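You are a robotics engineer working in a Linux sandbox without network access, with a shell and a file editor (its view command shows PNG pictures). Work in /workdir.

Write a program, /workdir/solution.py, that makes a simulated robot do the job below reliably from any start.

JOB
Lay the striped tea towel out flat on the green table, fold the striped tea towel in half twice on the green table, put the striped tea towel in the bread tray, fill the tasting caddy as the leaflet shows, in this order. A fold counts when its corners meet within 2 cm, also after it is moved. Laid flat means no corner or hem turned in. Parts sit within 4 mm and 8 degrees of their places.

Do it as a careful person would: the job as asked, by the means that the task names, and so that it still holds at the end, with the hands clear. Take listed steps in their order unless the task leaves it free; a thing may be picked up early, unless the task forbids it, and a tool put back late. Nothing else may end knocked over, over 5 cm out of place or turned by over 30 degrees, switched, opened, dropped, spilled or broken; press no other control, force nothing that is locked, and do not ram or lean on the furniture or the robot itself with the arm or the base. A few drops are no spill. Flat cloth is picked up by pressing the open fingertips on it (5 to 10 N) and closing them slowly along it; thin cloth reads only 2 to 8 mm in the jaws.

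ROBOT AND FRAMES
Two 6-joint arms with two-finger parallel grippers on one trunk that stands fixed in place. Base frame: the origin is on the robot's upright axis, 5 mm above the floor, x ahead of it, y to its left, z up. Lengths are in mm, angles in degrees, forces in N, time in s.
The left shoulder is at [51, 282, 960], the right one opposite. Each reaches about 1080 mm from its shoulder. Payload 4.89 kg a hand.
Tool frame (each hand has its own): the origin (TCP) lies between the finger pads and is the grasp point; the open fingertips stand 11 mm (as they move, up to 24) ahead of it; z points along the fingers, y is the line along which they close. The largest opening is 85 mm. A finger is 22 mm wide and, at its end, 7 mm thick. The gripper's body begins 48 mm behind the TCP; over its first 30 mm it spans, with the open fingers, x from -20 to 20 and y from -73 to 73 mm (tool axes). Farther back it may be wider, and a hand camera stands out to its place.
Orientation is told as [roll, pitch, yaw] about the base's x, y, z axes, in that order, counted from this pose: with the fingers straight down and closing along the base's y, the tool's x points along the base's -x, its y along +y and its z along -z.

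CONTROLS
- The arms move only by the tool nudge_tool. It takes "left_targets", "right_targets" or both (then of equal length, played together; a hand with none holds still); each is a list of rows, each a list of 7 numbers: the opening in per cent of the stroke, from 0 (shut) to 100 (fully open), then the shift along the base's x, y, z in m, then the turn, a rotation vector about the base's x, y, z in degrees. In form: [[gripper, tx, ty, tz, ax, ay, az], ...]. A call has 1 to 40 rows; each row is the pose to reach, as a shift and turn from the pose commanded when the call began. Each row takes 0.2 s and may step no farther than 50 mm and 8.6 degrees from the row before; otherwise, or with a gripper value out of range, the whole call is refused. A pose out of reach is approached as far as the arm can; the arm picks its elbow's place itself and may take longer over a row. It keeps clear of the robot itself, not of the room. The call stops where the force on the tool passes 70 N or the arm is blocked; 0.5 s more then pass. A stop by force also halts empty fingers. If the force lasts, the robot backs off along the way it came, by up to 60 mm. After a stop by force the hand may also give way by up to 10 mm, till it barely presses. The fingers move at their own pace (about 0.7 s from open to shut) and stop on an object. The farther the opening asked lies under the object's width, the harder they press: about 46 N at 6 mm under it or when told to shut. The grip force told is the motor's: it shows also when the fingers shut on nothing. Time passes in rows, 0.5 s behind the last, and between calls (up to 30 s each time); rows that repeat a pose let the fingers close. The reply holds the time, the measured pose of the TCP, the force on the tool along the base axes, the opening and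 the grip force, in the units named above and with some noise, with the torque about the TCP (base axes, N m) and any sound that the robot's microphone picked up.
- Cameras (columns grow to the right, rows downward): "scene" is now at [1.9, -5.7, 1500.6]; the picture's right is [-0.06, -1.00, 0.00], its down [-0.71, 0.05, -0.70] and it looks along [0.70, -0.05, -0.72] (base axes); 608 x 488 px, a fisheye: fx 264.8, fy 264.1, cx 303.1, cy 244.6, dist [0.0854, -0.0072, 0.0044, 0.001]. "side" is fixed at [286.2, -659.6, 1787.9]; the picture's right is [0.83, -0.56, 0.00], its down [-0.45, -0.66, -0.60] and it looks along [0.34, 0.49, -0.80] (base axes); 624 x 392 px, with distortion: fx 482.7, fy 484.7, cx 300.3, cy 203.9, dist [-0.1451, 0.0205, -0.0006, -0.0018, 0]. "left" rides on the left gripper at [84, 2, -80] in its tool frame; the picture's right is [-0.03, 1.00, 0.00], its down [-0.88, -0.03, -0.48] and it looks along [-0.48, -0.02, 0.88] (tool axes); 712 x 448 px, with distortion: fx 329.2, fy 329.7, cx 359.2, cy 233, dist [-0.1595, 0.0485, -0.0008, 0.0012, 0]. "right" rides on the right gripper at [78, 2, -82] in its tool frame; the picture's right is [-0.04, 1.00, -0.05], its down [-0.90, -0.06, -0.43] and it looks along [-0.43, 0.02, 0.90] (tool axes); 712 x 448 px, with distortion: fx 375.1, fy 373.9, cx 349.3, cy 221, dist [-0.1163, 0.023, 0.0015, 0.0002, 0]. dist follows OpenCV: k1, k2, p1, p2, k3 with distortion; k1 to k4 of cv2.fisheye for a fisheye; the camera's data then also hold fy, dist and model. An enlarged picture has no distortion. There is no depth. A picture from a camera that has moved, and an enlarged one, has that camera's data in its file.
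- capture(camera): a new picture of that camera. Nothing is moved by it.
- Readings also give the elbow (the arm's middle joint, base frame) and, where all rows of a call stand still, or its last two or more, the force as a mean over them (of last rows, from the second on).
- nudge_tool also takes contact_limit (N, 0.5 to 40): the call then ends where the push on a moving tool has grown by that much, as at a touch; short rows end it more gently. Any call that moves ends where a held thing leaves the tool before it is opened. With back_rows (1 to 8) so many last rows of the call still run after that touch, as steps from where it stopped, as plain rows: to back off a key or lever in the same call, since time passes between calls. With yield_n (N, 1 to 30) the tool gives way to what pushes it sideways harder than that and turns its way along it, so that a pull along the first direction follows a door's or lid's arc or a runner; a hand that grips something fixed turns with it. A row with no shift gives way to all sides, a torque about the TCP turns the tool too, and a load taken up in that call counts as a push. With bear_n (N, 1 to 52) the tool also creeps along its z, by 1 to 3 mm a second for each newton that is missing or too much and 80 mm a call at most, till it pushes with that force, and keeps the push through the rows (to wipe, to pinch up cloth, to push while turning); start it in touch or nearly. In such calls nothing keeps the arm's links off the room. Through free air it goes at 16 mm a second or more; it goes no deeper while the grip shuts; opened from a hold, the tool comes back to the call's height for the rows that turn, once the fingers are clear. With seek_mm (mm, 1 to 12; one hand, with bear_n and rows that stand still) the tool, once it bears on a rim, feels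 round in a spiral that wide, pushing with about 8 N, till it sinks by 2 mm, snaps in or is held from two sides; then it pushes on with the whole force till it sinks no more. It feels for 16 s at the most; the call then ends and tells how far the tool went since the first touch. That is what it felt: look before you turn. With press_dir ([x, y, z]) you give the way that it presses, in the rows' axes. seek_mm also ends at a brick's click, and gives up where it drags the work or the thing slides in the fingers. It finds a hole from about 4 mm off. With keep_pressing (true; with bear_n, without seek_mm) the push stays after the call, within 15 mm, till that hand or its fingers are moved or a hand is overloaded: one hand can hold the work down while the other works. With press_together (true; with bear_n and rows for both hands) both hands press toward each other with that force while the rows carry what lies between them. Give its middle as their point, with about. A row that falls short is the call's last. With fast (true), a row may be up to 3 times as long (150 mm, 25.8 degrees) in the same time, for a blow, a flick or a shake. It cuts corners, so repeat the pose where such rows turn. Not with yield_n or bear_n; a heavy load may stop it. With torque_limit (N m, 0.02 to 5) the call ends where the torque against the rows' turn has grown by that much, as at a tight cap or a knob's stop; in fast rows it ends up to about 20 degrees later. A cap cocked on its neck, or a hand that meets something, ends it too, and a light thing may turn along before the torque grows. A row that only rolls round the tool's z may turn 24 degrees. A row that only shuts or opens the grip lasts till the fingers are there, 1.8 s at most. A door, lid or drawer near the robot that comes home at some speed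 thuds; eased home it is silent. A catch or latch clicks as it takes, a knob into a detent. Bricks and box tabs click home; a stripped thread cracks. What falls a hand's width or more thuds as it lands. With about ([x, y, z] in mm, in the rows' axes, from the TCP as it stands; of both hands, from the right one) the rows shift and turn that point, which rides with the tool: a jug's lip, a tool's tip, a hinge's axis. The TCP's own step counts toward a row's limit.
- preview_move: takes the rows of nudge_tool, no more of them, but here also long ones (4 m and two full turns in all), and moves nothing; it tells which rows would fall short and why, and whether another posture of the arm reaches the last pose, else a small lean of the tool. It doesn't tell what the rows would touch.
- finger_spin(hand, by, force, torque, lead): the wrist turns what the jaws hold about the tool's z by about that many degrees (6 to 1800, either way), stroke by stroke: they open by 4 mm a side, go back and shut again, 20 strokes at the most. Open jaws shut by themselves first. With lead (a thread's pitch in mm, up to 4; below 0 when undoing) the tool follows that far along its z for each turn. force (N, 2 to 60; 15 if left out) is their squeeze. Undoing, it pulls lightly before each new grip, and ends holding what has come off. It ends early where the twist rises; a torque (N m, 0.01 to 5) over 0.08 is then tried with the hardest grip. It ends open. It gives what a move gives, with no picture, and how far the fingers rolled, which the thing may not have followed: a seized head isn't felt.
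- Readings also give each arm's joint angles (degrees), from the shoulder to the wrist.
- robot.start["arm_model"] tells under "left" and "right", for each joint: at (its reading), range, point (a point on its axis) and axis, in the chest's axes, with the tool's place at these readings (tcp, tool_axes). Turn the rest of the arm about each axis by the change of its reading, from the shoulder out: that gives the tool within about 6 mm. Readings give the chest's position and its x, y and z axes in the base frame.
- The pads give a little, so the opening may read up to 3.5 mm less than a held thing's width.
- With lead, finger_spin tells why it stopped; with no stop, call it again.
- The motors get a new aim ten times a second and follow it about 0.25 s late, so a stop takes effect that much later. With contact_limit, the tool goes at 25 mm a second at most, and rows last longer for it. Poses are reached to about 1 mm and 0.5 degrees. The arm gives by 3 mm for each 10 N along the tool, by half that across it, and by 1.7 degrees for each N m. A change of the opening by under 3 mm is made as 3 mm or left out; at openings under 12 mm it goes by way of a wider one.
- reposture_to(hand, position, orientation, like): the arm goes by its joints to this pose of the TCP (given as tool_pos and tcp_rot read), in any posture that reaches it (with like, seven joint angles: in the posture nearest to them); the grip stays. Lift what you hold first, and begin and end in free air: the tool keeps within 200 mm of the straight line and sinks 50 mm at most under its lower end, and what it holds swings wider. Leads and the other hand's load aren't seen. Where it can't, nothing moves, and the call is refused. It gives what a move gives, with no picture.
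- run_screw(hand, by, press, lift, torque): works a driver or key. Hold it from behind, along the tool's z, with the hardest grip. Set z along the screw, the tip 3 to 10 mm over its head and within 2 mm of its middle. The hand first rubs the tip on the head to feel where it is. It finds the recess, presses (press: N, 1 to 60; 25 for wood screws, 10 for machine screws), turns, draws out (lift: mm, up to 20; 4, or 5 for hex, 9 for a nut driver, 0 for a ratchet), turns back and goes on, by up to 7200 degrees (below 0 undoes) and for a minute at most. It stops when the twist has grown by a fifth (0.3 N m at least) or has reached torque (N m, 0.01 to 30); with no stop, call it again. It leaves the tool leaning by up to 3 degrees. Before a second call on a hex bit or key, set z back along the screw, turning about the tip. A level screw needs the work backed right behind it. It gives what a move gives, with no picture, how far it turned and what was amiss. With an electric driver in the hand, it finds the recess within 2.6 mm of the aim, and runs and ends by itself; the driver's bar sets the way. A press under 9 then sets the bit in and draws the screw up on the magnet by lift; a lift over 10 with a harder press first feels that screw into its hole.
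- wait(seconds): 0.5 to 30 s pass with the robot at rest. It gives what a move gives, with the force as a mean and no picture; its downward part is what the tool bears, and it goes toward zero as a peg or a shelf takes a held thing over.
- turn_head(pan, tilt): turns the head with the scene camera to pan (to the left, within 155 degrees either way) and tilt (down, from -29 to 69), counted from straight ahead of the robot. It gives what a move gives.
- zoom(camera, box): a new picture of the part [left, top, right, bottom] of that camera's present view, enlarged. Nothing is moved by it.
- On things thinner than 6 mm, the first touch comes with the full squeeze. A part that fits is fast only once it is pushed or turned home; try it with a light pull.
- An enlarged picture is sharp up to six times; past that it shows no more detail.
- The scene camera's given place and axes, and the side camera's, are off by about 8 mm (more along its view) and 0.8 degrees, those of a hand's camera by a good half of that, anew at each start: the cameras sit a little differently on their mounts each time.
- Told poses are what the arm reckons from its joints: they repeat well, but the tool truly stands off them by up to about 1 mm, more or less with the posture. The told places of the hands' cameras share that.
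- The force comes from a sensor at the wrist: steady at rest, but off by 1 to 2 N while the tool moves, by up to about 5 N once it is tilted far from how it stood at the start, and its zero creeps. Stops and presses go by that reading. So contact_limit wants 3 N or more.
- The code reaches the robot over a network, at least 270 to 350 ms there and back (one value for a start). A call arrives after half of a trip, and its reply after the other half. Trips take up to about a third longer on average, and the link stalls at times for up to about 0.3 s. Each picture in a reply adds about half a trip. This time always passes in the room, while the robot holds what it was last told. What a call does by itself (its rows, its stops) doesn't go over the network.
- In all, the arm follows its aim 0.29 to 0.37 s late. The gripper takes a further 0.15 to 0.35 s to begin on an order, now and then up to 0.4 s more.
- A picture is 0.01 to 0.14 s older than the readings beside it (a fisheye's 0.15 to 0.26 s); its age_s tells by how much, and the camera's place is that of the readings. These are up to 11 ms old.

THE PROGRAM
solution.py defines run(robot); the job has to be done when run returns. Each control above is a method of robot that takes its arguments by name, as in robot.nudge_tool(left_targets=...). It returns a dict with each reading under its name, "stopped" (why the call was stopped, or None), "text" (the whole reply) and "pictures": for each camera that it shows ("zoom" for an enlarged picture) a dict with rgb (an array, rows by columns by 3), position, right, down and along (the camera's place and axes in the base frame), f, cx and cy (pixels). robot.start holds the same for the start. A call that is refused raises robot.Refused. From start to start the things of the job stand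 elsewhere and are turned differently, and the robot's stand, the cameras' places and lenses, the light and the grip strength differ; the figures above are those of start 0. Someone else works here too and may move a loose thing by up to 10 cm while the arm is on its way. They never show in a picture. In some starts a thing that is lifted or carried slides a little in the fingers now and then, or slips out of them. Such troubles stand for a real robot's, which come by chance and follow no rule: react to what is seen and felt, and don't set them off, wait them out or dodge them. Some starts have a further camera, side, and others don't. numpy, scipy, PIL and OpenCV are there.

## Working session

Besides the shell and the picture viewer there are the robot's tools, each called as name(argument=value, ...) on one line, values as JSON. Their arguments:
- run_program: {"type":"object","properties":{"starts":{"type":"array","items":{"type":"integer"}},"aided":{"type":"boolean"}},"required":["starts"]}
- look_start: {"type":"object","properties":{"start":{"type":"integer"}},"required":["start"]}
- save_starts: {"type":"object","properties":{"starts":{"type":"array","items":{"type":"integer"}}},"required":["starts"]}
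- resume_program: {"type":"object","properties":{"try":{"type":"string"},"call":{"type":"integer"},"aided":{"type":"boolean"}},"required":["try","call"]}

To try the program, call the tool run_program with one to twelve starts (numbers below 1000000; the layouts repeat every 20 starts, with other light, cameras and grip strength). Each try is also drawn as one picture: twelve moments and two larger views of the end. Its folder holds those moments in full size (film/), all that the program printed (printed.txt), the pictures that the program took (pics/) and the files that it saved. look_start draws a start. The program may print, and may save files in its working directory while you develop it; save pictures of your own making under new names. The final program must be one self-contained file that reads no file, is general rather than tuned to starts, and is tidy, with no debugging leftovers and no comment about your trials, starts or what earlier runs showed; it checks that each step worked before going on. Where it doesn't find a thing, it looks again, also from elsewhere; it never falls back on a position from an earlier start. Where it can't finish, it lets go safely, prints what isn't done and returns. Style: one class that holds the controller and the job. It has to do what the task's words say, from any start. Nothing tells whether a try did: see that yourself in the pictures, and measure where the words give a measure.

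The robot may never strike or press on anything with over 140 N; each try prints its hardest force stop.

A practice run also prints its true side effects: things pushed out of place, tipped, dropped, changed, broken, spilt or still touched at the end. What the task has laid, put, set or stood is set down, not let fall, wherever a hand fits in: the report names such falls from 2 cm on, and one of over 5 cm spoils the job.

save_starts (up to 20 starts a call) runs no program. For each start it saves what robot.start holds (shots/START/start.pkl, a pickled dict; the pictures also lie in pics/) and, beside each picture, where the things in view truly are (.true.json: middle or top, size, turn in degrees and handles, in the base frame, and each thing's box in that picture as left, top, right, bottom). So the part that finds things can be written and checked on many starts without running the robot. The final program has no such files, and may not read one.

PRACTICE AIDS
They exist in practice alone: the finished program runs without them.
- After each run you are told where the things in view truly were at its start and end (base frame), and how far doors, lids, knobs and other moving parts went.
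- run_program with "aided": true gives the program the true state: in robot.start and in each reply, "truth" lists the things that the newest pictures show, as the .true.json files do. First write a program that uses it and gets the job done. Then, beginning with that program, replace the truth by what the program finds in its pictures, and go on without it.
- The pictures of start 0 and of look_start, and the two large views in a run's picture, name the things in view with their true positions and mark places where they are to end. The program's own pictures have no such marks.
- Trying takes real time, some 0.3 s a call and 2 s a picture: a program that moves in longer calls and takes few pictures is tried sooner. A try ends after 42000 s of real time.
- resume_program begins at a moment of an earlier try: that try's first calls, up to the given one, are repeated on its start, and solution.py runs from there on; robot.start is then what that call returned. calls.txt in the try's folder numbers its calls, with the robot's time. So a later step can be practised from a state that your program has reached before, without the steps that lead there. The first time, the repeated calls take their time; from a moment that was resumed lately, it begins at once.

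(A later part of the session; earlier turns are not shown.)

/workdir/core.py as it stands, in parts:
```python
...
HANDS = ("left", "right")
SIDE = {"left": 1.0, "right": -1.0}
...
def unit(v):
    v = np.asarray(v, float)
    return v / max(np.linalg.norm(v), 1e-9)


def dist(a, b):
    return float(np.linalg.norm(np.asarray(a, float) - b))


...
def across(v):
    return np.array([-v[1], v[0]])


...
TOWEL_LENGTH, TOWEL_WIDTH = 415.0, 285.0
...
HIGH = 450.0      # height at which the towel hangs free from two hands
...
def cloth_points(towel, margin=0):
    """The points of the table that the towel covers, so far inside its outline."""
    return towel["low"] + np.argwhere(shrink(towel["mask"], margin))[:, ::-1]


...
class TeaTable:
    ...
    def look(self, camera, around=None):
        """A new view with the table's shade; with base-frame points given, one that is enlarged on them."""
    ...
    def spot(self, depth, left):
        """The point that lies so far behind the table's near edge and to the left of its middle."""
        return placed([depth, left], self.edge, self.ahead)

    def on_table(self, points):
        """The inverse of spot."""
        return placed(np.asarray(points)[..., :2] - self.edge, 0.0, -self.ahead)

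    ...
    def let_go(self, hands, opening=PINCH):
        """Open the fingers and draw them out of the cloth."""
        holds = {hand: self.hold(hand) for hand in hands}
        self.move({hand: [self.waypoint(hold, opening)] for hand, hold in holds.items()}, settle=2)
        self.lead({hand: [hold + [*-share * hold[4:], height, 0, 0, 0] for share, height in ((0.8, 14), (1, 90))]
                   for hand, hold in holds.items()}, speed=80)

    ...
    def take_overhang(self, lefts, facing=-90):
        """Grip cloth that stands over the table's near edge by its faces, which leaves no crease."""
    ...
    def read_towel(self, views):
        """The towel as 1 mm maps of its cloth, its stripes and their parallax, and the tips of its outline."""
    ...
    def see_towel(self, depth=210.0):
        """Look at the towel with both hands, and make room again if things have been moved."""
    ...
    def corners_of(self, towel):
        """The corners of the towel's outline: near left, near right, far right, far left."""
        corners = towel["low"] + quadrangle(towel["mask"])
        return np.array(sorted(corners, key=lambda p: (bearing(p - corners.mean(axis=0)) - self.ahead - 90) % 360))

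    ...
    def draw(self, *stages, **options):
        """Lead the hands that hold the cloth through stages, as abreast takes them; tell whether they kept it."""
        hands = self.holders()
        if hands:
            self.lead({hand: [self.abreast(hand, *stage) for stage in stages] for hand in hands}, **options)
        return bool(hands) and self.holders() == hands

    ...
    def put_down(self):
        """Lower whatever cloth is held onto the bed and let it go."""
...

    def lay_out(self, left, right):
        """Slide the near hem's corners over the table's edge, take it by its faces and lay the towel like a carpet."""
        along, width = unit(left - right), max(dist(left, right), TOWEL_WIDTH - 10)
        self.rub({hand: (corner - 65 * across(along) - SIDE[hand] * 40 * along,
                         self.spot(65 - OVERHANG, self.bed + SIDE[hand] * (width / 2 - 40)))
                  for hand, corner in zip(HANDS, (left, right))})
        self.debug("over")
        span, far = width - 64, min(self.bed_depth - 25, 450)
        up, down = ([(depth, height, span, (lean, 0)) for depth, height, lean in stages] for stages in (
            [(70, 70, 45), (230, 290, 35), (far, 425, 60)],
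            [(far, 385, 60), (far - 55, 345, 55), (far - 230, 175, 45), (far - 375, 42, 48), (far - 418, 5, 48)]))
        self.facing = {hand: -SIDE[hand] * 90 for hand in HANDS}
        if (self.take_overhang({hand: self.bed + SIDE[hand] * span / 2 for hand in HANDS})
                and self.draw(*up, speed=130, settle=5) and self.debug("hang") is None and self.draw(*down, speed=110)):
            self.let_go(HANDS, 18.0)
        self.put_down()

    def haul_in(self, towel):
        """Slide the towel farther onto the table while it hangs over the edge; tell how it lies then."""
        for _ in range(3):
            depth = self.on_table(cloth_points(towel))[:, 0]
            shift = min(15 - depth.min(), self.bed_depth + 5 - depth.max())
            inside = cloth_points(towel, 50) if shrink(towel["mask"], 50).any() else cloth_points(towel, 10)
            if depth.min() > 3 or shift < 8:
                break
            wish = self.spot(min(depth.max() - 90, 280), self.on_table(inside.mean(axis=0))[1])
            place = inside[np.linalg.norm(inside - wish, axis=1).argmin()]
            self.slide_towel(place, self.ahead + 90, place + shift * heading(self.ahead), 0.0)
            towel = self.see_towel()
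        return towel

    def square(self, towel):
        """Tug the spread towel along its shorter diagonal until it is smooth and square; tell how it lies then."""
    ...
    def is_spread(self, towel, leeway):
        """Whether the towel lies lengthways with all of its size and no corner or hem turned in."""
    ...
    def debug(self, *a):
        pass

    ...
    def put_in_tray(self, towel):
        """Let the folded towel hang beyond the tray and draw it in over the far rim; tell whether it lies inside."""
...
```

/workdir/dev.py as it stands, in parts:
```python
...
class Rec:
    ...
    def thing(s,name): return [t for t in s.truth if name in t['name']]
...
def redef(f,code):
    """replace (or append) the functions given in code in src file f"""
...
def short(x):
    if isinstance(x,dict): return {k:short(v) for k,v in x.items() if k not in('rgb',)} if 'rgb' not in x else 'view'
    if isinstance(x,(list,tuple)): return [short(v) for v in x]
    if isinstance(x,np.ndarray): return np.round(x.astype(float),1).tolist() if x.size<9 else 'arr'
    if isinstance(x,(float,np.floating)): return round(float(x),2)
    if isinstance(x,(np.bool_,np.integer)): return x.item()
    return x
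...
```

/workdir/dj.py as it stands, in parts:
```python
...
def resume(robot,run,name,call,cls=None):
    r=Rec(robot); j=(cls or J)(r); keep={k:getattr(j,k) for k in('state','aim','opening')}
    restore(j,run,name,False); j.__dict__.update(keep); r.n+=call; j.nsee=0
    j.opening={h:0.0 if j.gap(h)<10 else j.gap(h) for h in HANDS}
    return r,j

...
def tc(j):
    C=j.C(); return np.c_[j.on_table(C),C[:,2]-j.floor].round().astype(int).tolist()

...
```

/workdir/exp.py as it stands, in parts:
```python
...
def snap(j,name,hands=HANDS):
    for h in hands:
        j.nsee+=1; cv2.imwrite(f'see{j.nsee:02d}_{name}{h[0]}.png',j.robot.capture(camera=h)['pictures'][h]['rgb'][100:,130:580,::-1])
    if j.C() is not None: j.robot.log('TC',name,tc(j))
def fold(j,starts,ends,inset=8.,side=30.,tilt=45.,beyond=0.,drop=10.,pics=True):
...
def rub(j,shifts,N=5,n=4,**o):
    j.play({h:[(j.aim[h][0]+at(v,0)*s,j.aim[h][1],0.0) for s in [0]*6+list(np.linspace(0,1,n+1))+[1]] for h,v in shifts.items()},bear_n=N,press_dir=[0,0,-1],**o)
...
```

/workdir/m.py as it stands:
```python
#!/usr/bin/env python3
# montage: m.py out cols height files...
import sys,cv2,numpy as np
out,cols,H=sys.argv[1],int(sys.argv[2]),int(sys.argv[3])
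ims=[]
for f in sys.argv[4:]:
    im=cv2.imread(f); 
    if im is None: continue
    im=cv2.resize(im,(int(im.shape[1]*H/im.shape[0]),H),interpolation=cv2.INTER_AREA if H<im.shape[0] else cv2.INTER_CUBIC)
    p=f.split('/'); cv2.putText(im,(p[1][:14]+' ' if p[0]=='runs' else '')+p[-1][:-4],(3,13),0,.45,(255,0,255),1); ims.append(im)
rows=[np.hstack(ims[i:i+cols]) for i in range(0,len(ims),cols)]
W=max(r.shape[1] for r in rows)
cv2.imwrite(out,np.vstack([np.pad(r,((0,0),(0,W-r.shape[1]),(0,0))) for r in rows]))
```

View /workdir/v/a.png

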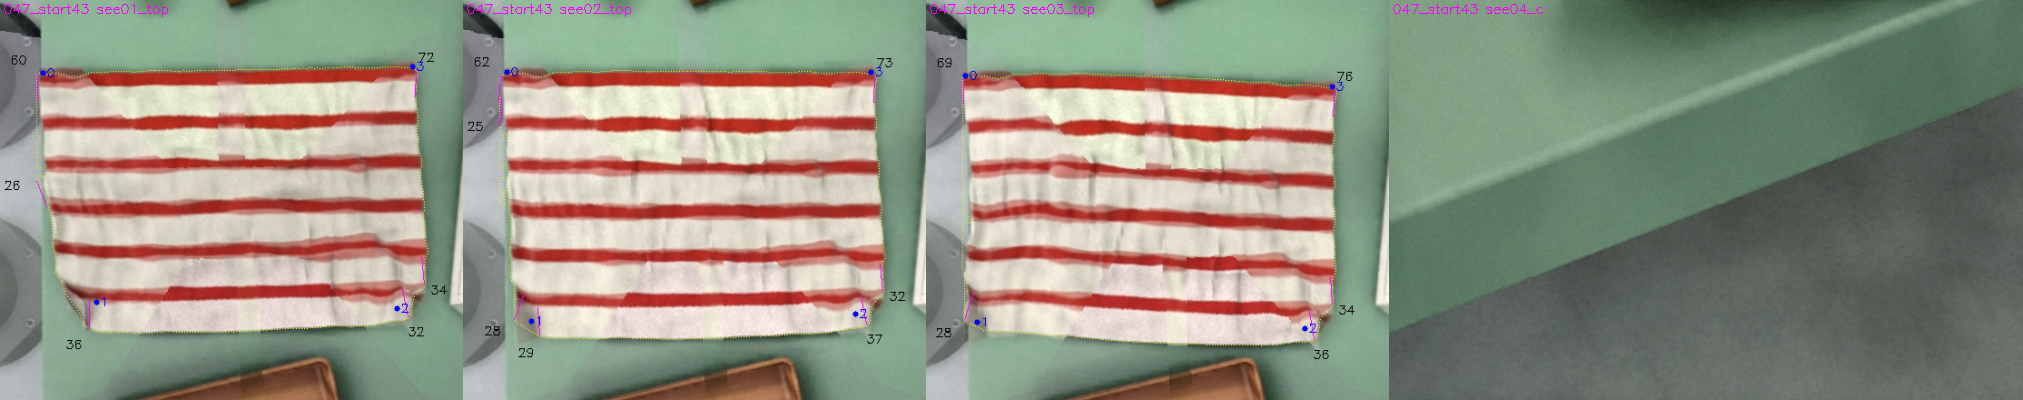

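```bash
cd /workdir && cat > e.py <<'E'
from dev import *
redef('r_','''
    def lay_out(self, left, right):
        """Take the near hem by its faces, turn the towel over and draw it on over the table's edge.

        The edge scrapes open the corners that are turned under.
        """
        along, width = unit(left - right), max(dist(left, right), TOWEL_WIDTH - 10)
        self.rub({hand: [corner - 90 * across(along) - SIDE[hand] * 50 * along,
                         *(self.spot(90 - overhang, self.bed + SIDE[hand] * (width / 2 - 50)) for overhang in (70, 23))]
                  for hand, corner in zip(HANDS, (left, right))})
        self.debug("over")
        span = width - 80
        up, down = ([(depth, height, span, (lean, 0)) for depth, height, lean in stages] for stages in (
            [(60, 70, 45), (130, 290, 25), (70, HIGH, 0)],
            [(-70, HIGH - 30, 0), (-50, 90, 0), (40, 45, -16), (290, 35, -35), (300, 8, -35)]))
        self.facing = {hand: -SIDE[hand] * 90 for hand in HANDS}
        if not self.take_overhang({hand: self.bed + SIDE[hand] * span / 2 for hand in HANDS}):
            self.let_go(HANDS)
        elif self.draw(*up, speed=130, settle=3) and self.debug("hang") is None and self.draw(*down, speed=130, settle=1):
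            self.let_go(HANDS, 22.0)
        self.put_down()

    def haul_in(self, towel):
        """Slide the towel farther onto the table if it hangs over the edge; tell how it lies then."""
        depth, left = self.on_table(cloth_points(towel)).T
        shift = min(min(self.bed_depth + 8, TOWEL_LENGTH + 20) - depth.max(), 130)
        row = left[abs(depth - 100) < 10]
        if depth.min() > 3 or shift < 8 or len(row) < 20 * 170:
            return towel
        self.rub({hand: [self.spot(100 + way, row.mean() + SIDE[hand] * 70) for way in (0, shift)] for hand in HANDS})
        return self.see_towel()
''')
E
python3 e.py; grep STATE runs/046_start43/log.txt; cat > solution.py <<'E'
import sys; sys.path.insert(0,"/workdir")
from exp import *
def run(robot):
    r,j=resume(robot,'046_start43','see02',205)
    t=j.read_towel([j.look(h) for h in HANDS]); Q=j.corners_of(t)
    j.lay_out(*Q[:2])
    t=j.haul_in(j.see_towel()); j.is_spread(t,1)
    t=j.square(t); j.is_spread(t,1)
    t,e=j.fold(t,1)
    t,e=j.fold(t,2)
E
```

```text
STATE see01 call 192
STATE see02 call 205
```

resume_program(try="046_start43", call=205, aided=true)

```text
start 43: the program ran to its end; ended at 710 s after 63 calls; force stops 0; side effects: none; picture: runs/048_start43/film.png
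truly, at the start (base frame, mm): striped tea towel middle [761.0, 39.0, 748.0], its own corners [[887.0, 44.0, 743.0], [784.0, 77.0, 732.0], [707.0, 26.0, 732.0], [771.0, 63.0, 767.0]], 20% lying open; green table top [885.0, 50.0, 731.0], turned -90.0 degrees; bread tray top [794.0, 334.0, 736.0], turned -104.0 degrees; strawberry jam jar middle [888.0, -104.0, 753.0], turned -165.0 degrees; spoon pot middle [932.0, -364.0, 756.0], turned -148.0 degrees; marmalade jar middle [966.0, -268.0, 753.0], turned -164.0 degrees; spoon pot middle [704.0, -214.0, 756.0], turned -173.0 degrees; blueberry jam jar middle [731.0, -98.0, 753.0], turned -153.0 degrees; spoon pot middle [631.0, -333.0, 756.0], turned 178.0 degrees; plain mini bagel middle [635.0, -456.0, 744.0], turned -107.0 degrees; green tea mini bagel middle [664.0, -553.0, 744.0], turned 7.0 degrees; cocoa mini bagel middle [780.0, -477.0, 744.0], turned -48.0 degrees; tasting caddy middle [821.0, -277.0, 742.0], turned -111.0 degrees; bread tray middle [794.0, 334.0, 747.0], turned -104.0 degrees; dowel middle [880.0, -532.0, 807.0], turned -150.0 degrees; plain mini bagel middle [801.0, -568.0, 744.0], turned 165.0 degrees
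truly, at the end (base frame, mm): striped tea towel middle [699.0, 41.0, 736.0], its own corners [[625.0, -57.0, 732.0], [629.0, -54.0, 737.0], [635.0, -57.0, 739.0], [644.0, -64.0, 734.0]], 25% lying open; green table top [885.0, 50.0, 731.0], turned -90.0 degrees; bread tray top [794.0, 334.0, 736.0], turned -104.0 degrees; strawberry jam jar middle [642.0, -240.0, 753.0], turned -168.0 degrees; spoon pot middle [932.0, -364.0, 756.0], turned -148.0 degrees; marmalade jar middle [966.0, -268.0, 753.0], turned -164.0 degrees; spoon pot middle [704.0, -214.0, 756.0], turned -173.0 degrees; blueberry jam jar middle [692.0, -297.0, 753.0], turned -168.0 degrees; spoon pot middle [631.0, -333.0, 756.0], turned 178.0 degrees; bread tray middle [794.0, 334.0, 747.0], turned -104.0 degrees; tasting caddy middle [821.0, -277.0, 742.0], turned -111.0 degrees
```

```bash
cd /workdir && grep -h "^TC\|^DBG\|STOP" runs/048_start43/log.txt | cut -c1-200; python3 m.py v/a.png 5 330 runs/048_start43/see*.png
```

```text
TC top [[7, -148, 6], [30, 127, 32], [414, 143, 14], [411, -141, 5]] [0.94, 764.0]
DBG over []
TC over [[-15, -149, -23], [-38, 121, -3], [360, 162, 14], [377, -118, 5]]
DBG hang []
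TC hang [[69, -148, 458], [68, 121, 477], [60, 178, 85], [64, -90, 47]]
TC top [[307, -151, 0], [336, 127, 0], [10, 187, -59], [-2, -89, -100]] [0.8, 741.0]
TC top [[395, -152, 0], [427, 128, 0], [31, 189, 3], [-4, -92, -1]] [0.95, 742.0]
DBG spread? [[411.9, 409.4], [290.8, 293.8], -1.57, 8.68, 0.37, [23.9, 194.5, -8.4, -94.5, 396.5, -154.5, 431.8, 137.2]]
TC top [[398, -152, 0], [435, 129, 0], [34, 192, 3], [-9, -91, -3]] [0.98, 742.0]
DBG spread? [[415.5, 415.4], [296.2, 293.9], -0.1, 8.47, 0.33, [28.3, 197.0, -12.2, -96.4, 399.3, -152.9, 439.6, 138.2]]
DBG pinched [[2.4, 2.4]]
DBG up []
TC up [[190, -122, 60], [230, 154, 66], [229, 161, 62], [186, -115, 61]]
TC top [[45, -155, 3], [46, 130, 0], [49, 134, 5], [45, -149, 4]] [0.5, 745.0]
DBG folded [[-1.1, 2.5, -0.2, 2.8], [415.5, 415.4, 296.2, 293.9]]
DBG pinched [[4.4, 9.9]]
DBG up []
TC up [[44, -21, 58], [50, -3, 63], [50, -1, 65], [38, -16, 77]]
TC top [[44, -110, 0], [48, -107, 5], [54, -110, 7], [63, -117, 2]] [0.25, 750.0]
DBG folded [[5.3, 3.7, 4.9, -0.6], [297.8, 294.8, 206.6, 210.2]]
```

View /workdir/v/a.png

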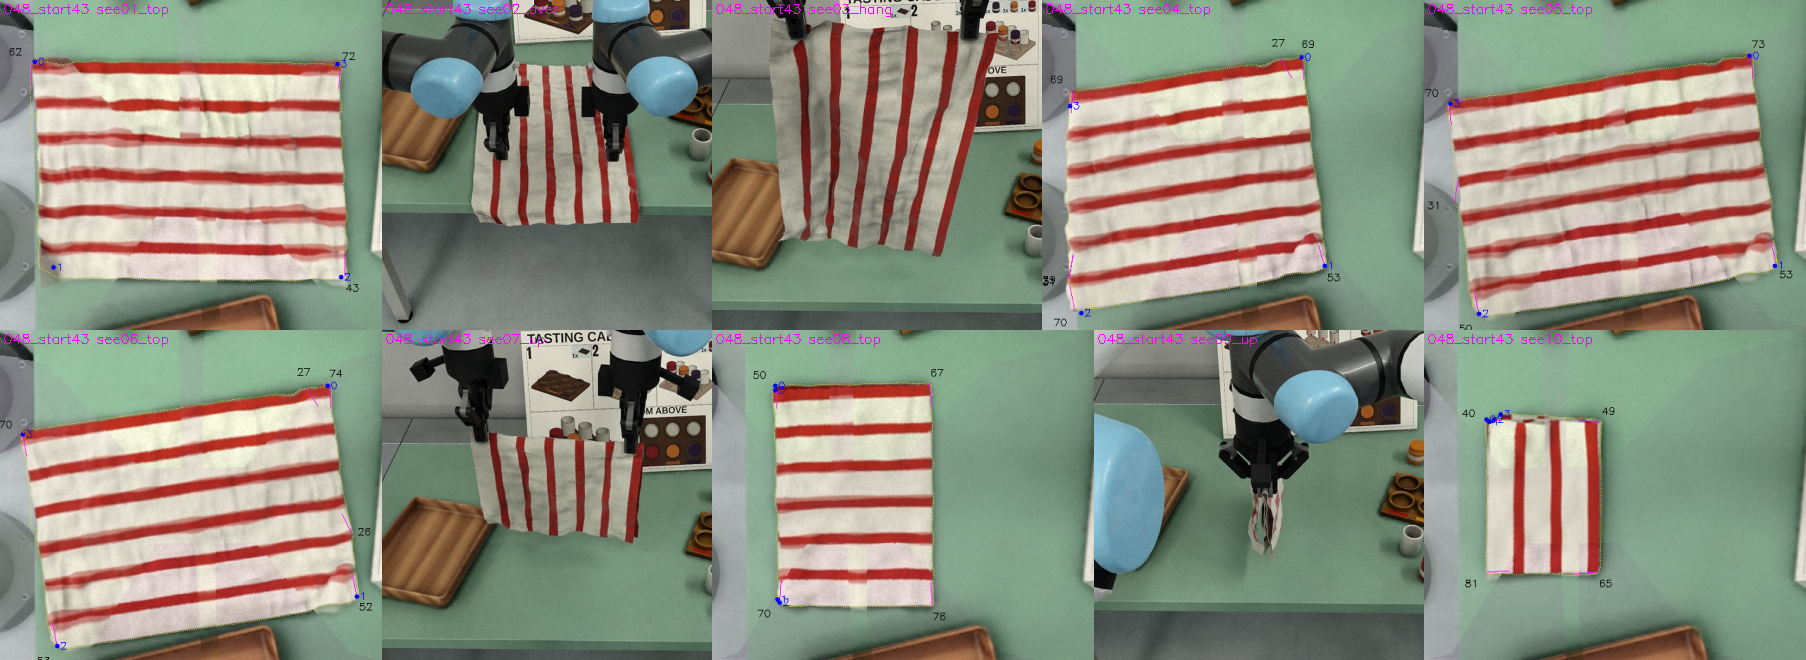

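```bash
cd /workdir && grep STATE runs/048_start43/log.txt | tr '\n' ' '; cat > solution.py <<'E'
import sys; sys.path.insert(0,"/workdir")
from exp import *
def run(robot):
    r,j=resume(robot,'048_start43','see10',268)
    t=j.read_towel([j.look(h) for h in HANDS])
    j.put_in_tray(t); r.log('TC end',tc(j),short(j.tray),r.thing('towel'),r.thing('tray'))
    snap(j,'end',['left'])
E
```

```text
STATE see01 call 209 STATE see04 call 228 STATE see05 call 235 STATE see06 call 242 STATE see08 call 255 STATE see10 call 268 
```

resume_program(try="048_start43", call=268, aided=true)

```text
start 43: the program ran to its end; ended at 793 s after 34 calls; force stops 0; side effects: none; picture: runs/049_start43/film.png
truly, at the start (base frame, mm): striped tea towel middle [761.0, 39.0, 748.0], its own corners [[887.0, 44.0, 743.0], [784.0, 77.0, 732.0], [707.0, 26.0, 732.0], [771.0, 63.0, 767.0]], 20% lying open; green table top [885.0, 50.0, 731.0], turned -90.0 degrees; bread tray top [794.0, 334.0, 736.0], turned -104.0 degrees; strawberry jam jar middle [888.0, -104.0, 753.0], turned -165.0 degrees; spoon pot middle [932.0, -364.0, 756.0], turned -148.0 degrees; marmalade jar middle [966.0, -268.0, 753.0], turned -164.0 degrees; spoon pot middle [704.0, -214.0, 756.0], turned -173.0 degrees; blueberry jam jar middle [731.0, -98.0, 753.0], turned -153.0 degrees; spoon pot middle [631.0, -333.0, 756.0], turned 178.0 degrees; plain mini bagel middle [635.0, -456.0, 744.0], turned -107.0 degrees; green tea mini bagel middle [664.0, -553.0, 744.0], turned 7.0 degrees; cocoa mini bagel middle [780.0, -477.0, 744.0], turned -48.0 degrees; tasting caddy middle [821.0, -277.0, 742.0], turned -111.0 degrees; bread tray middle [794.0, 334.0, 747.0], turned -104.0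 degrees; dowel middle [880.0, -532.0, 807.0], turned -150.0 degrees; plain mini bagel middle [801.0, -568.0, 744.0], turned 165.0 degrees
truly, at the end (base frame, mm): striped tea towel middle [782.0, 338.0, 741.0], its own corners [[701.0, 431.0, 737.0], [704.0, 427.0, 743.0], [702.0, 422.0, 744.0], [693.0, 413.0, 738.0]], 26% lying open; green table top [885.0, 50.0, 731.0], turned -90.0 degrees; bread tray top [794.0, 334.0, 736.0], turned -104.0 degrees; strawberry jam jar middle [642.0, -240.0, 753.0], turned -168.0 degrees; spoon pot middle [932.0, -364.0, 756.0], turned -148.0 degrees; marmalade jar middle [966.0, -268.0, 753.0], turned -164.0 degrees; spoon pot middle [704.0, -214.0, 756.0], turned -173.0 degrees; blueberry jam jar middle [692.0, -297.0, 753.0], turned -168.0 degrees; spoon pot middle [631.0, -333.0, 756.0], turned 178.0 degrees; bread tray middle [794.0, 334.0, 747.0], turned -104.0 degrees; plain mini bagel middle [635.0, -456.0, 744.0], turned -107.0 degrees; green tea mini bagel middle [664.0, -553.0, 744.0], turned 7.0 degrees; folded yellow t-shirt middle [825.0, 627.0, 780.0]; folded yellow t-shirt middle [831.0, 626.0, 760.0]; collar middle [694.0, -639.0, 739.0], turned 172.0 degrees; folded yellow t-shirt middle [825.0, 632.0, 741.0]
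```

```bash
cd /workdir && grep -h "^TC\|^DBG\|STOP" runs/049_start43/log.txt | cut -c1-1200; python3 m.py v/a.png 5 330 runs/049_start43/see*.png
```

```text
TC top [[44, -110, 0], [48, -107, 5], [54, -110, 7], [63, -117, 2]] [0.25, 750.0]
#277 nudge_tool t=729.6 real=45 L[3] [706.9, 44.8, 798.9] [0, 0, -90] F[-0.3, -0.5, -0.5] g85.1  STOP stopped in row 3 (left hand): the held thing left the tool; the commanded pose is now the 
TC top [[25, 68, 0], [29, 65, 5], [27, 58, 6], [18, 49, 1]] [0.26, 749.0]
#285 nudge_tool t=749.6 real=84 L[3] [658.4, 44.8, 799.1] [0, 0, -90] F[-0.4, -0.8, -1.1] g85.1  STOP stopped in row 3 (left hand): the held thing left the tool; the commanded pose is now the 
DBG taken []
TC taken [[-25, 65, 10], [-22, 62, 14], [-24, 56, 15], [-28, 43, 14]]
DBG hang []
TC hang [[364, 319, 208], [374, 317, 207], [373, 311, 212], [363, 298, 212]]
DBG tray [0.62, 0.02]
TC end [[116, 378, 5], [119, 374, 11], [117, 369, 12], [108, 360, 6]] [[794.9, 334.5], -13.39, 255.25, 188.54] [{'name': 'striped tea towel', 'centre': [782.0, 338.0, 741.0], 'corners': [[871.0, 243.0, 747.0], [902.0, 384.0, 751.0], [701.0, 431.0, 737.0], [672.0, 285.0, 753.0]], 'top_z': 753.0, 'own_corners': [[701.0, 431.0, 737.0], [704.0, 427.0, 743.0], [702.0, 422.0, 744.0], [693.0, 413.0, 738.0]], 'lies_open': 0.26}] [{'name': 'bread tray', 'top': [794.0, 334.0, 736.0], 'size': [178.0, 244.0], 'yaw': -104.0}, {'name': 'bread tray', 'centre': [794.0, 334.0, 747.0], 'size': [188.0, 254.0, 31.0], 'yaw': -104.0, 'tilt': 0, 'foot_top_z': [731.0, 762.0]}]
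TC end [[116, 378, 5], [119, 374, 11], [117, 369, 12], [108, 360, 6]]
```

View /workdir/v/a.png

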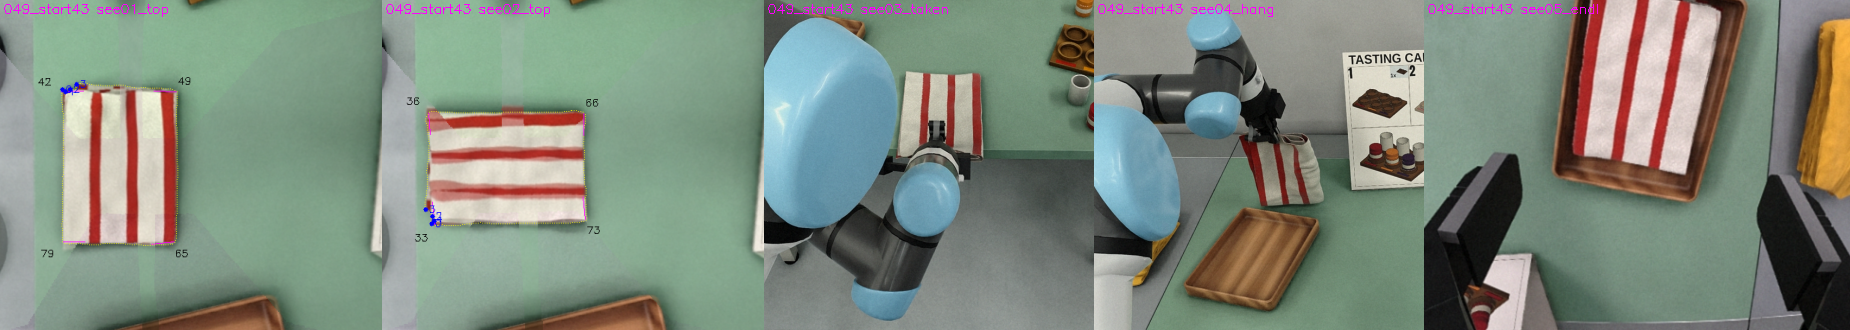

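```bash
cd /workdir && grep -A7 "STATE see12" runs/042_start42/log.txt | cut -c1-260; grep -B3 -A2 "^#162" runs/042_start40/log.txt | cut -c1-260; python3 story.py 042 spread? ; python3 m.py v/a.png 7 230 runs/042_start42/see{03,05,06,07,08,09,1}*.png runs/042_start40/see{03,07,09,1}*.png
```

```text
STATE see12 call 148
TC one [[128, -141, 7], [318, -234, 26], [131, 95, 0], [244, 119, 1]] [0.45, 811.0]
#149 nudge_tool t=401.6 real=1215 R[22] [760.1, 145.2, 804.9] [3, 5, -100] F[-10.9, 4.7, 38.8] g24.6 
>> slide ['right', [758.3, 137.4], -101.95, [592.7, 117.3], 10.98, 24.0] = False cpu 0.0
>> take_tip ['right', {'point': [705.5, 148.6], 'inward': -11.95, 'angle': 91.64, 'likeness': 0.85, 'short': 29.75}, 35.0] = False cpu 0.0
#150 nudge_tool t=407.2 real=1235 R[23] [694.8, -26.2, 1024.4] [-3, -5, -3] F[-0.1, 1.0, -0.4] g24.6 
#151 capture t=None real=1237 right pic38 TRUE [[698, -86, 749], [887, -183, 768], [706, 149, 742], [822, 168, 742]] open 0.45 top 811.0
STATE see13 call 151
#161 capture t=None real=1192 right pic44 TRUE [[843, -86, 739], [810, 59, 745], [668, 213, 736], [611, -52, 736]] open 0.55 top 828.0
STATE see13 call 161
TC one [[276, -125, 4], [238, 19, 10], [91, 168, 1], [43, -99, 1]] [0.55, 828.0]
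#162 nudge_tool t=454.7 real=1211 R[28] [698.7, 131.9, 908.4] [0, 0, -107] F[-0.1, 0.2, -0.5] g23.7  TXT right hand out of reach, approached as far as the arm can: row 20 (row 20: the arm would meet the other arm; short by 10.0 mm and 5.0 degrees)
>> slide ['right', [700.3, 180.4], -141.97, [592.7, 118.6], 50.0, 24.0] = False cpu 0.0
>> take_tip ['right', {'point': [672.4, 226.6], 'inward': -58.99, 'angle': 105.41, 'likeness': 0.79, 'short': -102.94}, 35.0] = False cpu 0.0
042_start40 real=2092 [01] touch:-0.14 touch:-0.2 see_things [03] take_overhang=F take_tip=F unfurl [07] hang: trail [09] taut:384/1.3/1.6 [11] taut:232/1.6/1.6 open?:1.0/0.0 [13] #162  right hand out of reach, approached as far as the arm can: row 20 (ro slide=F take_tip=F [14] taut:175/1.6/1.6 [16] taut:211/1.6/1.6 open?:0.43/0.22 [18] taut:397/1.6/1.6 [20] taut:235/1.6/1.6 open?:0.0/0.31 unfurl [22] 

042_start41 real=1420 [01] touch:-0.0 touch:-0.15 see_things [03] hang: trail [05] taut:372/3.2/1.6 [07] taut:193/1.9/1.6 open?:0.11/0.26 unfurl [09] rub over: hang: lay_out [13] rub over: hang: lay_out [17] 

042_start42 real=1371 [01] touch:-0.0 touch:0.15 see_things [03] hang: trail [05] taut:378/2.0/3.1 [07] taut:170/2.0/1.6 [09] take_overhang=F take_tip=F [10] taut:377/1.6/1.6 [12] slide=F take_tip=F [13] slide=F take_tip=F [14] slide=F take_tip=F fetch_corner=F unfurl [15] 

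042_start43 real=1299 [01] touch:5.0 touch:0.6 see_things [03] hang: trail [05] taut:358/5.3/1.5 [07] taut:207/2.4/1.5 open?:0.0/0.26 unfurl [09] rub over: hang: lay_out [13] 

042_start44 real=1194 [01] touch:0.45 touch:2.25 see_things [03] hang: trail [05] taut:397/2.4/2.0 [07] taut:397/2.4/1.5 [09] taut:249/1.5/1.5 open?:0.02/0.26 unfurl [11] #142  left hand out of reach, approached as far as the arm can: row 19 (row slide=F [12] #147  left hand out of reach, approached as far as the arm can: row 19 (row slide=F [13] #152  left hand out of reach, approached as far as the arm can: row 19 (row slide=F [14] 

042_start47 real=1405 shift_tray see_things [01] carry_part=F see_things [02] carry_part=F see_things [03] carry_part=F see_things [04] touch:0.18 touch:0.28 touch:-0.32 see_things [06] hang: trail [08] taut:397/1.6/3.2 [10] taut:202/1.6/1.9 open?:0.0/0.28 unfurl [12] rub over: hang: lay_out [15] #205  left hand out of reach, approached as far as the arm can: row 17 (row slide=F [16] #210  left hand out of reach, approached as far as the arm can: row 17 (row slide=F [17] #215  left hand out of reach, approached as far as the arm can: row 17 (row slide=F [18] rub over: take_overhang=F lay_out [20] 
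```

View /workdir/v/a.png

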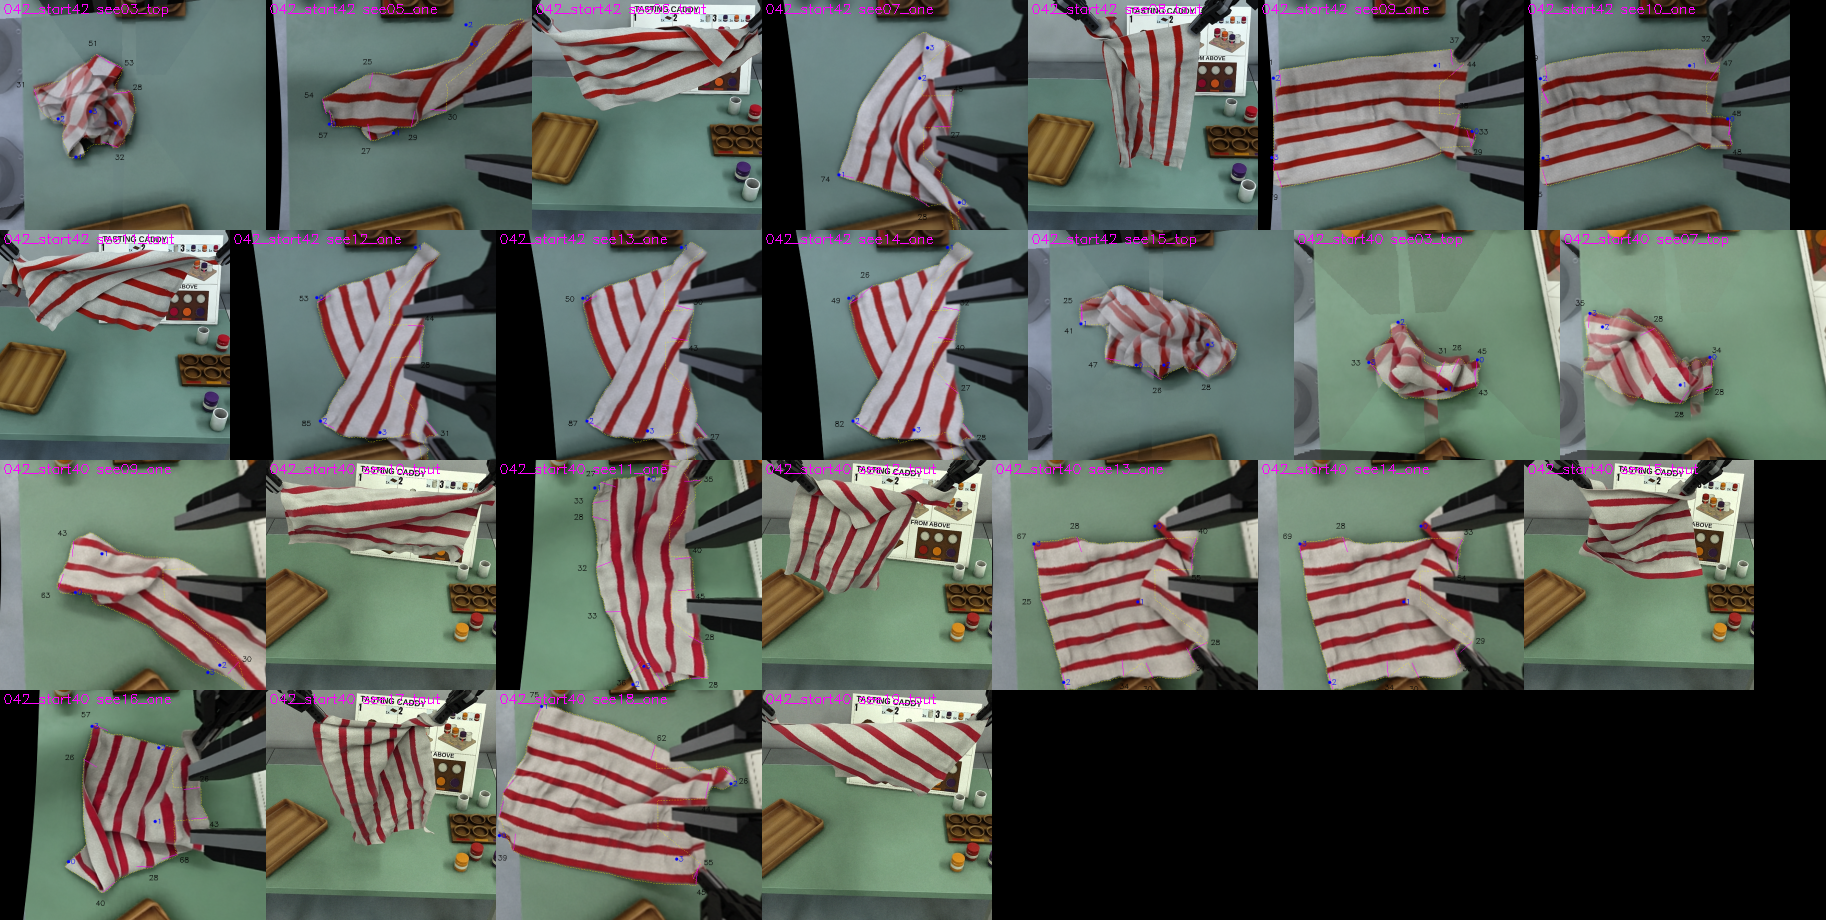

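```bash
cd /workdir && sed -n 1,237p src/n_survey.py
```

```text
    # ------------------------------------------------------------ the table

    def tinted(self, view):
        """Add the table's shade, as this picture renders it, to a view."""
        image, seen = sample(view, at(self.cells[::3, ::3], self.floor))
        seen &= self.top[::3, ::3] & (image.max(axis=-1) > 45)
        return {**view, "table": table_shade(image[seen] if seen.sum() > 20 else view["rgb"])}

    def find_table(self, view):
        """The green top as a mask over the map's cells, and its near edge, from a view of all of it."""
        image, seen = sample(view, at(self.cells, self.floor))
        image = cv2.GaussianBlur(image, (0, 0), 1.5)
        shade = shades(image)
        seen = shrink(seen, 4) & (shade[..., 2] < np.median(shade[seen][:, 2]) + 0.05)
        tint = shade - table_shade(image[seen])
        pieces = blobs(shrink(seen & (np.hypot(tint[..., 1], tint[..., 2]) < 0.065) & (tint[..., 0] > -0.35), 3), 9000)
        if not pieces:
            return False
        box = cv2.boxPoints(cv2.minAreaRect(np.vstack([outline(grow(piece, 3)) for piece in pieces])))
        self.top = cv2.fillConvexPoly(np.zeros(seen.shape, np.uint8), box.astype(np.int32), 1) > 0
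        corners = self.cells[0, 0] + CELL * box
        right, left = sorted(sorted(corners, key=lambda p: p[0])[:2], key=lambda p: p[1])
        self.edge, self.ahead, self.breadth = (left + right) / 2, bearing(left - right) - 90, dist(left, right)
        return self.breadth > 500

    def spot(self, depth, left):
        """The point that lies so far behind the table's near edge and to the left of its middle."""
        return placed([depth, left], self.edge, self.ahead)

    def on_table(self, points):
        """The inverse of spot."""
        return placed(np.asarray(points)[..., :2] - self.edge, 0.0, -self.ahead)

    def cell_of(self, points):
        """Index of the map's cells at some points."""
        index = np.rint((np.asarray(points)[..., :2] - self.cells[0, 0]) / CELL).astype(int)
        index = np.clip(index, 0, np.array(self.top.shape[::-1]) - 1)
        return index[..., 1], index[..., 0]

    def vantage(self, hand, target, yaw, height, back=0.0, off=12.0):
        """A waypoint whose camera, at a height, sees a target so many degrees off the vertical."""
        while True:
            axes = attitude(yaw, -back, yaw)
            camera = at(target - height * np.tan(np.radians(off)) * heading(yaw), self.floor + height)
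            position = camera - axes @ self.arm[hand]["camera"] + 12 * UP
            if self.slack(hand, position, axes) > 8:
                return position, axes, 85.0
            if abs(wrap(yaw - self.outward(hand, target))) < 50 and back > -20:
                back, off = back - 3, off + 2
            else:
                target = target - 10 * heading(self.outward(hand, target))

    def survey(self):
        """Find the table, calibrate the hands' cameras over it and map what stands on it."""
        self.travel({hand: self.rest(hand) for hand in HANDS})
        for pan, tilt in ((0, 42), (8, 36), (-8, 48)):
            self.robot.turn_head(pan=pan, tilt=tilt)
            if self.find_table(self.look("scene", at([(520, 700), (520, -640), (1300, 0)], self.floor))):
                break
        else:
            raise Trouble("the green table was not found")
        side = self.breadth / 2
        tour = [((200, 150, 0, 400, 5), (200, 150 - side, 0, 400, 5)),
                ((270, 60, -90, 380, 5), (270, 100 - side, 90, 360, 0)),
                ((300, 180, -45, 300, -10), (130, 160 - side, 20, 300, 0)),
                ((280, side - 190, 70, 400, 5), (280, 170 - side, -80, 360, 0)),
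                ((370, 170, 0, 340, 8), (390, 160 - side, 0, 320, 8)),
                ((270, side - 180, -90, 400, 8), (270, 260 - side, 80, 360, 5))]
        shots, stances = [], []
        for stop in tour:
            self.travel({hand: self.vantage(hand, self.spot(depth, left), self.ahead + yaw, height, back)
                         for hand, (depth, left, yaw, height, back) in zip(HANDS, stop)}, settle=2)
            shots += [(hand, self.robot.capture(camera=hand)["pictures"][hand]) for hand in HANDS]
            stances += [self.stance()] * 2
        mounts, marks = calibrate(shots, self.floor)
        if len(marks) < 50:
            raise Trouble("the cameras show too little to be calibrated")
        self.mount.update(mounts)
        self.floor = np.percentile(marks[:, 2], 4) - 0.5
        self.map_table([self.tinted(self.unmasked(*shot, stance)) for shot, stance in zip(shots, stances)])

    def bare_cells(self, views, points, height=0.0):
        """Where any of the views sees the bare table, and where any of them sees at all."""
        bare, covered = np.zeros((2, *points.shape[:2]), bool)
        for view in views:
            image, seen = sample(view, at(points, self.floor + height), cv2.GaussianBlur(view["rgb"], (0, 0), 0.7))
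            bare |= seen & is_table(shades(image) - view["table"])
            covered |= seen
        return bare, covered

    def map_table(self, views):
        """Fix the table's edges, the leaflet, the tray, the caddy and the parts from calibrated views."""
        over = [view for view in views if self.on_table(view["origin"])[0] > 70]
        bare = blobs(grow(shrink(self.bare_cells(over, self.cells)[0] & grow(self.top, 25), 3), 3))[0]
        depth, left = self.on_table(self.cells[bare]).T
        strips = np.arange(left.min() + 30, left.max() - 30, 20)
        front = [self.spot(depth[abs(left - s) < 10].min(), s) for s in strips]
        dx, dy, *point = cv2.fitLine(np.float32(front), cv2.DIST_L1, 0, 0.01, 0.001)[:, 0].astype(float)
        self.edge, self.ahead = np.array(point), wrap(bearing([dx, dy]) - 90, 180)
        depth, left = self.on_table(self.cells[bare]).T
        far, (right_end, left_end) = np.percentile(depth, 99.8), np.percentile(left, [0.2, 99.8])
        self.edge, self.breadth = self.spot(0, (left_end + right_end) / 2), left_end - right_end
        depth, left = np.moveaxis(self.on_table(self.cells), -1, 0)
        self.top = (depth > 0) & (depth < far) & (abs(left) < self.breadth / 2)
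        self.map_leaflet(self.top & ~self.bare_cells(views, self.cells)[0], depth > far - 60)
        self.touch_table(bare)
        if not self.note_things(views):
            self.see_things()

    def caddies(self, views, low, high):
        """Where some views show the caddy, leaving out its pictures on the leaflet."""
        return [fit for view in views for fit in find_caddies(view, self.floor, low, high)
                if self.top[self.cell_of(fit[:2])] and not self.leaflet[self.cell_of(fit[:2])]]

    def note_things(self, views):
        """Note where the views show the caddy, the tray and the parts; tell whether all of them are known."""
        low, high = self.cells[self.top].min(axis=0) - 60, self.cells[self.top].max(axis=0) + 60
        caddies = self.caddies(views, low, high)
        trays = [t for t in (find_tray(view, self.floor, low, high) for view in views) if t is not None]
        if not caddies or not trays:
            return False
        if self.caddy is None:
            self.scale = float(np.median([caddy[3] for caddy in caddies]))
        self.caddy = min(caddies, key=lambda c: sum(dist(c[:2], other[:2]) for other in caddies))
        self.tray = min(trays, key=lambda t: sum(dist(t[0], other[0]) for other in trays))
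        self.note_parts(views, low, high)
        return len(self.parts) == len(SOCKETS)

    def see_things(self):
        """Look at both ends of the table, from as many sides as it takes to find all the things again."""
        views, side = [], self.breadth / 2
        for depth, yaw, height in ((260, 85, 400), (230, 0, 400), (370, 60, 360), (130, 30, 360), (280, -80, 360)):
            self.travel({hand: self.vantage(hand, self.spot(depth, SIDE[hand] * (side - 150)),
                                            self.ahead - SIDE[hand] * yaw, height, 8, 10) for hand in HANDS}, settle=2)
            views += [self.look(hand) for hand in HANDS]
            if len(views) > 2 and self.note_things(views):
                return
        if self.caddy is None:
            raise Trouble("the caddy or the tray was not found")

    def things_moved(self, views):
        """Whether the views show bare table where the tray, the caddy or a part is thought to stand."""
        bare = self.bare_cells(views, self.cells)[0]
        return (any(bare[shrink(ground, 3)].mean() > 0.04 for ground in (self.covers(*self.tray), self.under_caddy()))
                or any(self.is_gone(part, views) for part in self.parts))

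    def is_gone(self, part, views):
        """Whether the views show the table where a part's foot and its top should be."""
        return all(self.bare_cells(views, part["place"] + radius * self.scale * ring(24)[None], height)[0].mean() > 0.8
                   for radius, height in ((9, 0.0), (15.5, PART_HEIGHT[part["kind"]] * self.scale)))

    def map_leaflet(self, taken, rear):
        """The height of the leaflet, which leans back from its foot at the rear of the table."""
        self.leaflet = np.zeros(taken.shape)
        for piece in blobs(shrink(taken | ~self.top, 16) & self.top, 1500):
            if (piece & rear).sum() > 1000:
                depth, left = self.on_table(self.cells[grow(piece, 16) & self.top]).T
                strips = np.arange(left.min() + 40, left.max() - 40, 10)
                foot = np.float32([(s, depth[abs(left - s) < 5].min()) for s in strips])
                dx, dy, x, y = cv2.fitLine(foot, cv2.DIST_L1, 0, 0.01, 0.001)[:, 0]
                span = left.min() - 15, left.max() + 15
                depth, left = np.moveaxis(self.on_table(self.cells), -1, 0)
                behind = depth - y - (left - x) * dy / dx
                self.leaflet = np.clip(12 + 2.2 * behind, 0, 320) * (behind > 0) * (left > span[0]) * (left < span[1])
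                return

    def touch_table(self, bare):
        """Feel the table's height with shut fingers, at a bare place."""
        room = ndimage.distance_transform_edt(bare & self.top)
        room[np.linalg.norm(self.cells - self.arm["left"]["base"][:2], axis=-1) > 860] = 0
        place = self.cells[np.unravel_index(room.argmax(), room.shape)]
        self.travel({"left": self.fingertips(place, 12, attitude(), 0.0), "right": self.rest("right")}, settle=2)
        idle = self.force("left")[2]
        if not self.move({"left": [self.fingertips(place, -10, attitude(), 0.0)]}, speed=8, contact_limit=4):
            self.floor = self.pose("left")[0][2] - tip_reach(0) + 0.05 * (self.force("left")[2] - idle)
        self.travel({"left": self.rest("left")})

    def sightings(self, views, low, high):
        """The parts that some views show standing on the green table, the clearest first."""
        groups = []
        for view in views:
            for kind, place, clarity in find_parts(view, self.floor, low, high, self.scale):
                if self.top[self.cell_of(place)] and not self.leaflet[self.cell_of(place)]:
                    group = next((g for g in groups if g[0][0] == kind and dist(g[0][1], place) < 8), None)
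                    if group is None:
                        groups.append([(kind, place, clarity)])
                    else:
                        group.append((kind, place, clarity))
        parts = []
        for group in sorted(groups, key=lambda g: -sum(clarity ** 6 for _, _, clarity in g)):
            place = np.median([place for _, place, _ in group], axis=0)
            if max(clarity for _, _, clarity in group) > 0.8 and all(dist(place, p["place"]) > 33 for p in parts):
                parts.append({"kind": group[0][0], "place": place, "foot": 0.0})
        return parts

    def note_parts(self, views, low, high):
        """Bring the list of parts up to date with what the views show."""
        seen = self.sightings(views, low, high)
        for old in self.parts:
            if not self.is_gone(old, views) and all(dist(old["place"], part["place"]) > 30 for part in seen):
                seen.append(old)
        self.parts = [part for kind in PART_HEIGHT
                      for part in [p for p in seen if p["kind"] == kind][:3 if kind == "pot" else 1]]
        for part in self.parts:
            part["foot"] = SOCKET_FLOOR * self.scale * self.under_caddy()[self.cell_of(part["place"])]

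    def covers(self, middle, angle, length, width):
        """The map's cells under a rectangle."""
        return np.all(abs(placed(self.cells - middle, 0.0, -angle)) < [length / 2, width / 2], axis=-1)

    def relief(self, parts, tray=True):
        """Heights of what stands on the table; the neighbouring tables count as full."""
        depth, left = np.moveaxis(self.on_table(self.cells), -1, 0)
        beside = abs(left) - self.breadth / 2
        heights = np.maximum(self.leaflet, (beside > 15) * np.where(depth > 190, 170.0, 33.0 * (depth > 0)))
        if tray:
            heights[self.covers(*self.tray)] = TRAY_HEIGHT + 4
            heights[shrink(self.covers(*self.tray), 13 / CELL)] = TRAY_FLOOR
        heights[self.under_caddy()] = 25
        for part in parts:
            heights[np.linalg.norm(self.cells - part["place"], axis=-1) < 18.5 * self.scale] = 54 + part["foot"]
        return heights

    def room_map(self, heights):
        """For each of the LEVELS, the distance from each cell to anything that reaches above that level."""
        return np.array([CELL * cv2.distanceTransform((heights <= level).astype(np.uint8), cv2.DIST_L2, 5)
                         .clip(0, 400) for level in LEVELS])

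    def clearance(self, room, balls):
        """The least sideways distance from some balls to what stands around them."""
        bottom = balls[:, 2] - 0.75 * balls[:, 3] - self.floor
        level = np.clip(np.searchsorted(LEVELS, bottom) - 1, 0, len(LEVELS) - 1)
        return float((room[(level, *self.cell_of(balls))] - balls[:, 3]).min())

    def under_caddy(self):
        return self.covers(self.caddy[:2], self.caddy[2], 177 * self.scale, 130 * self.scale)
```

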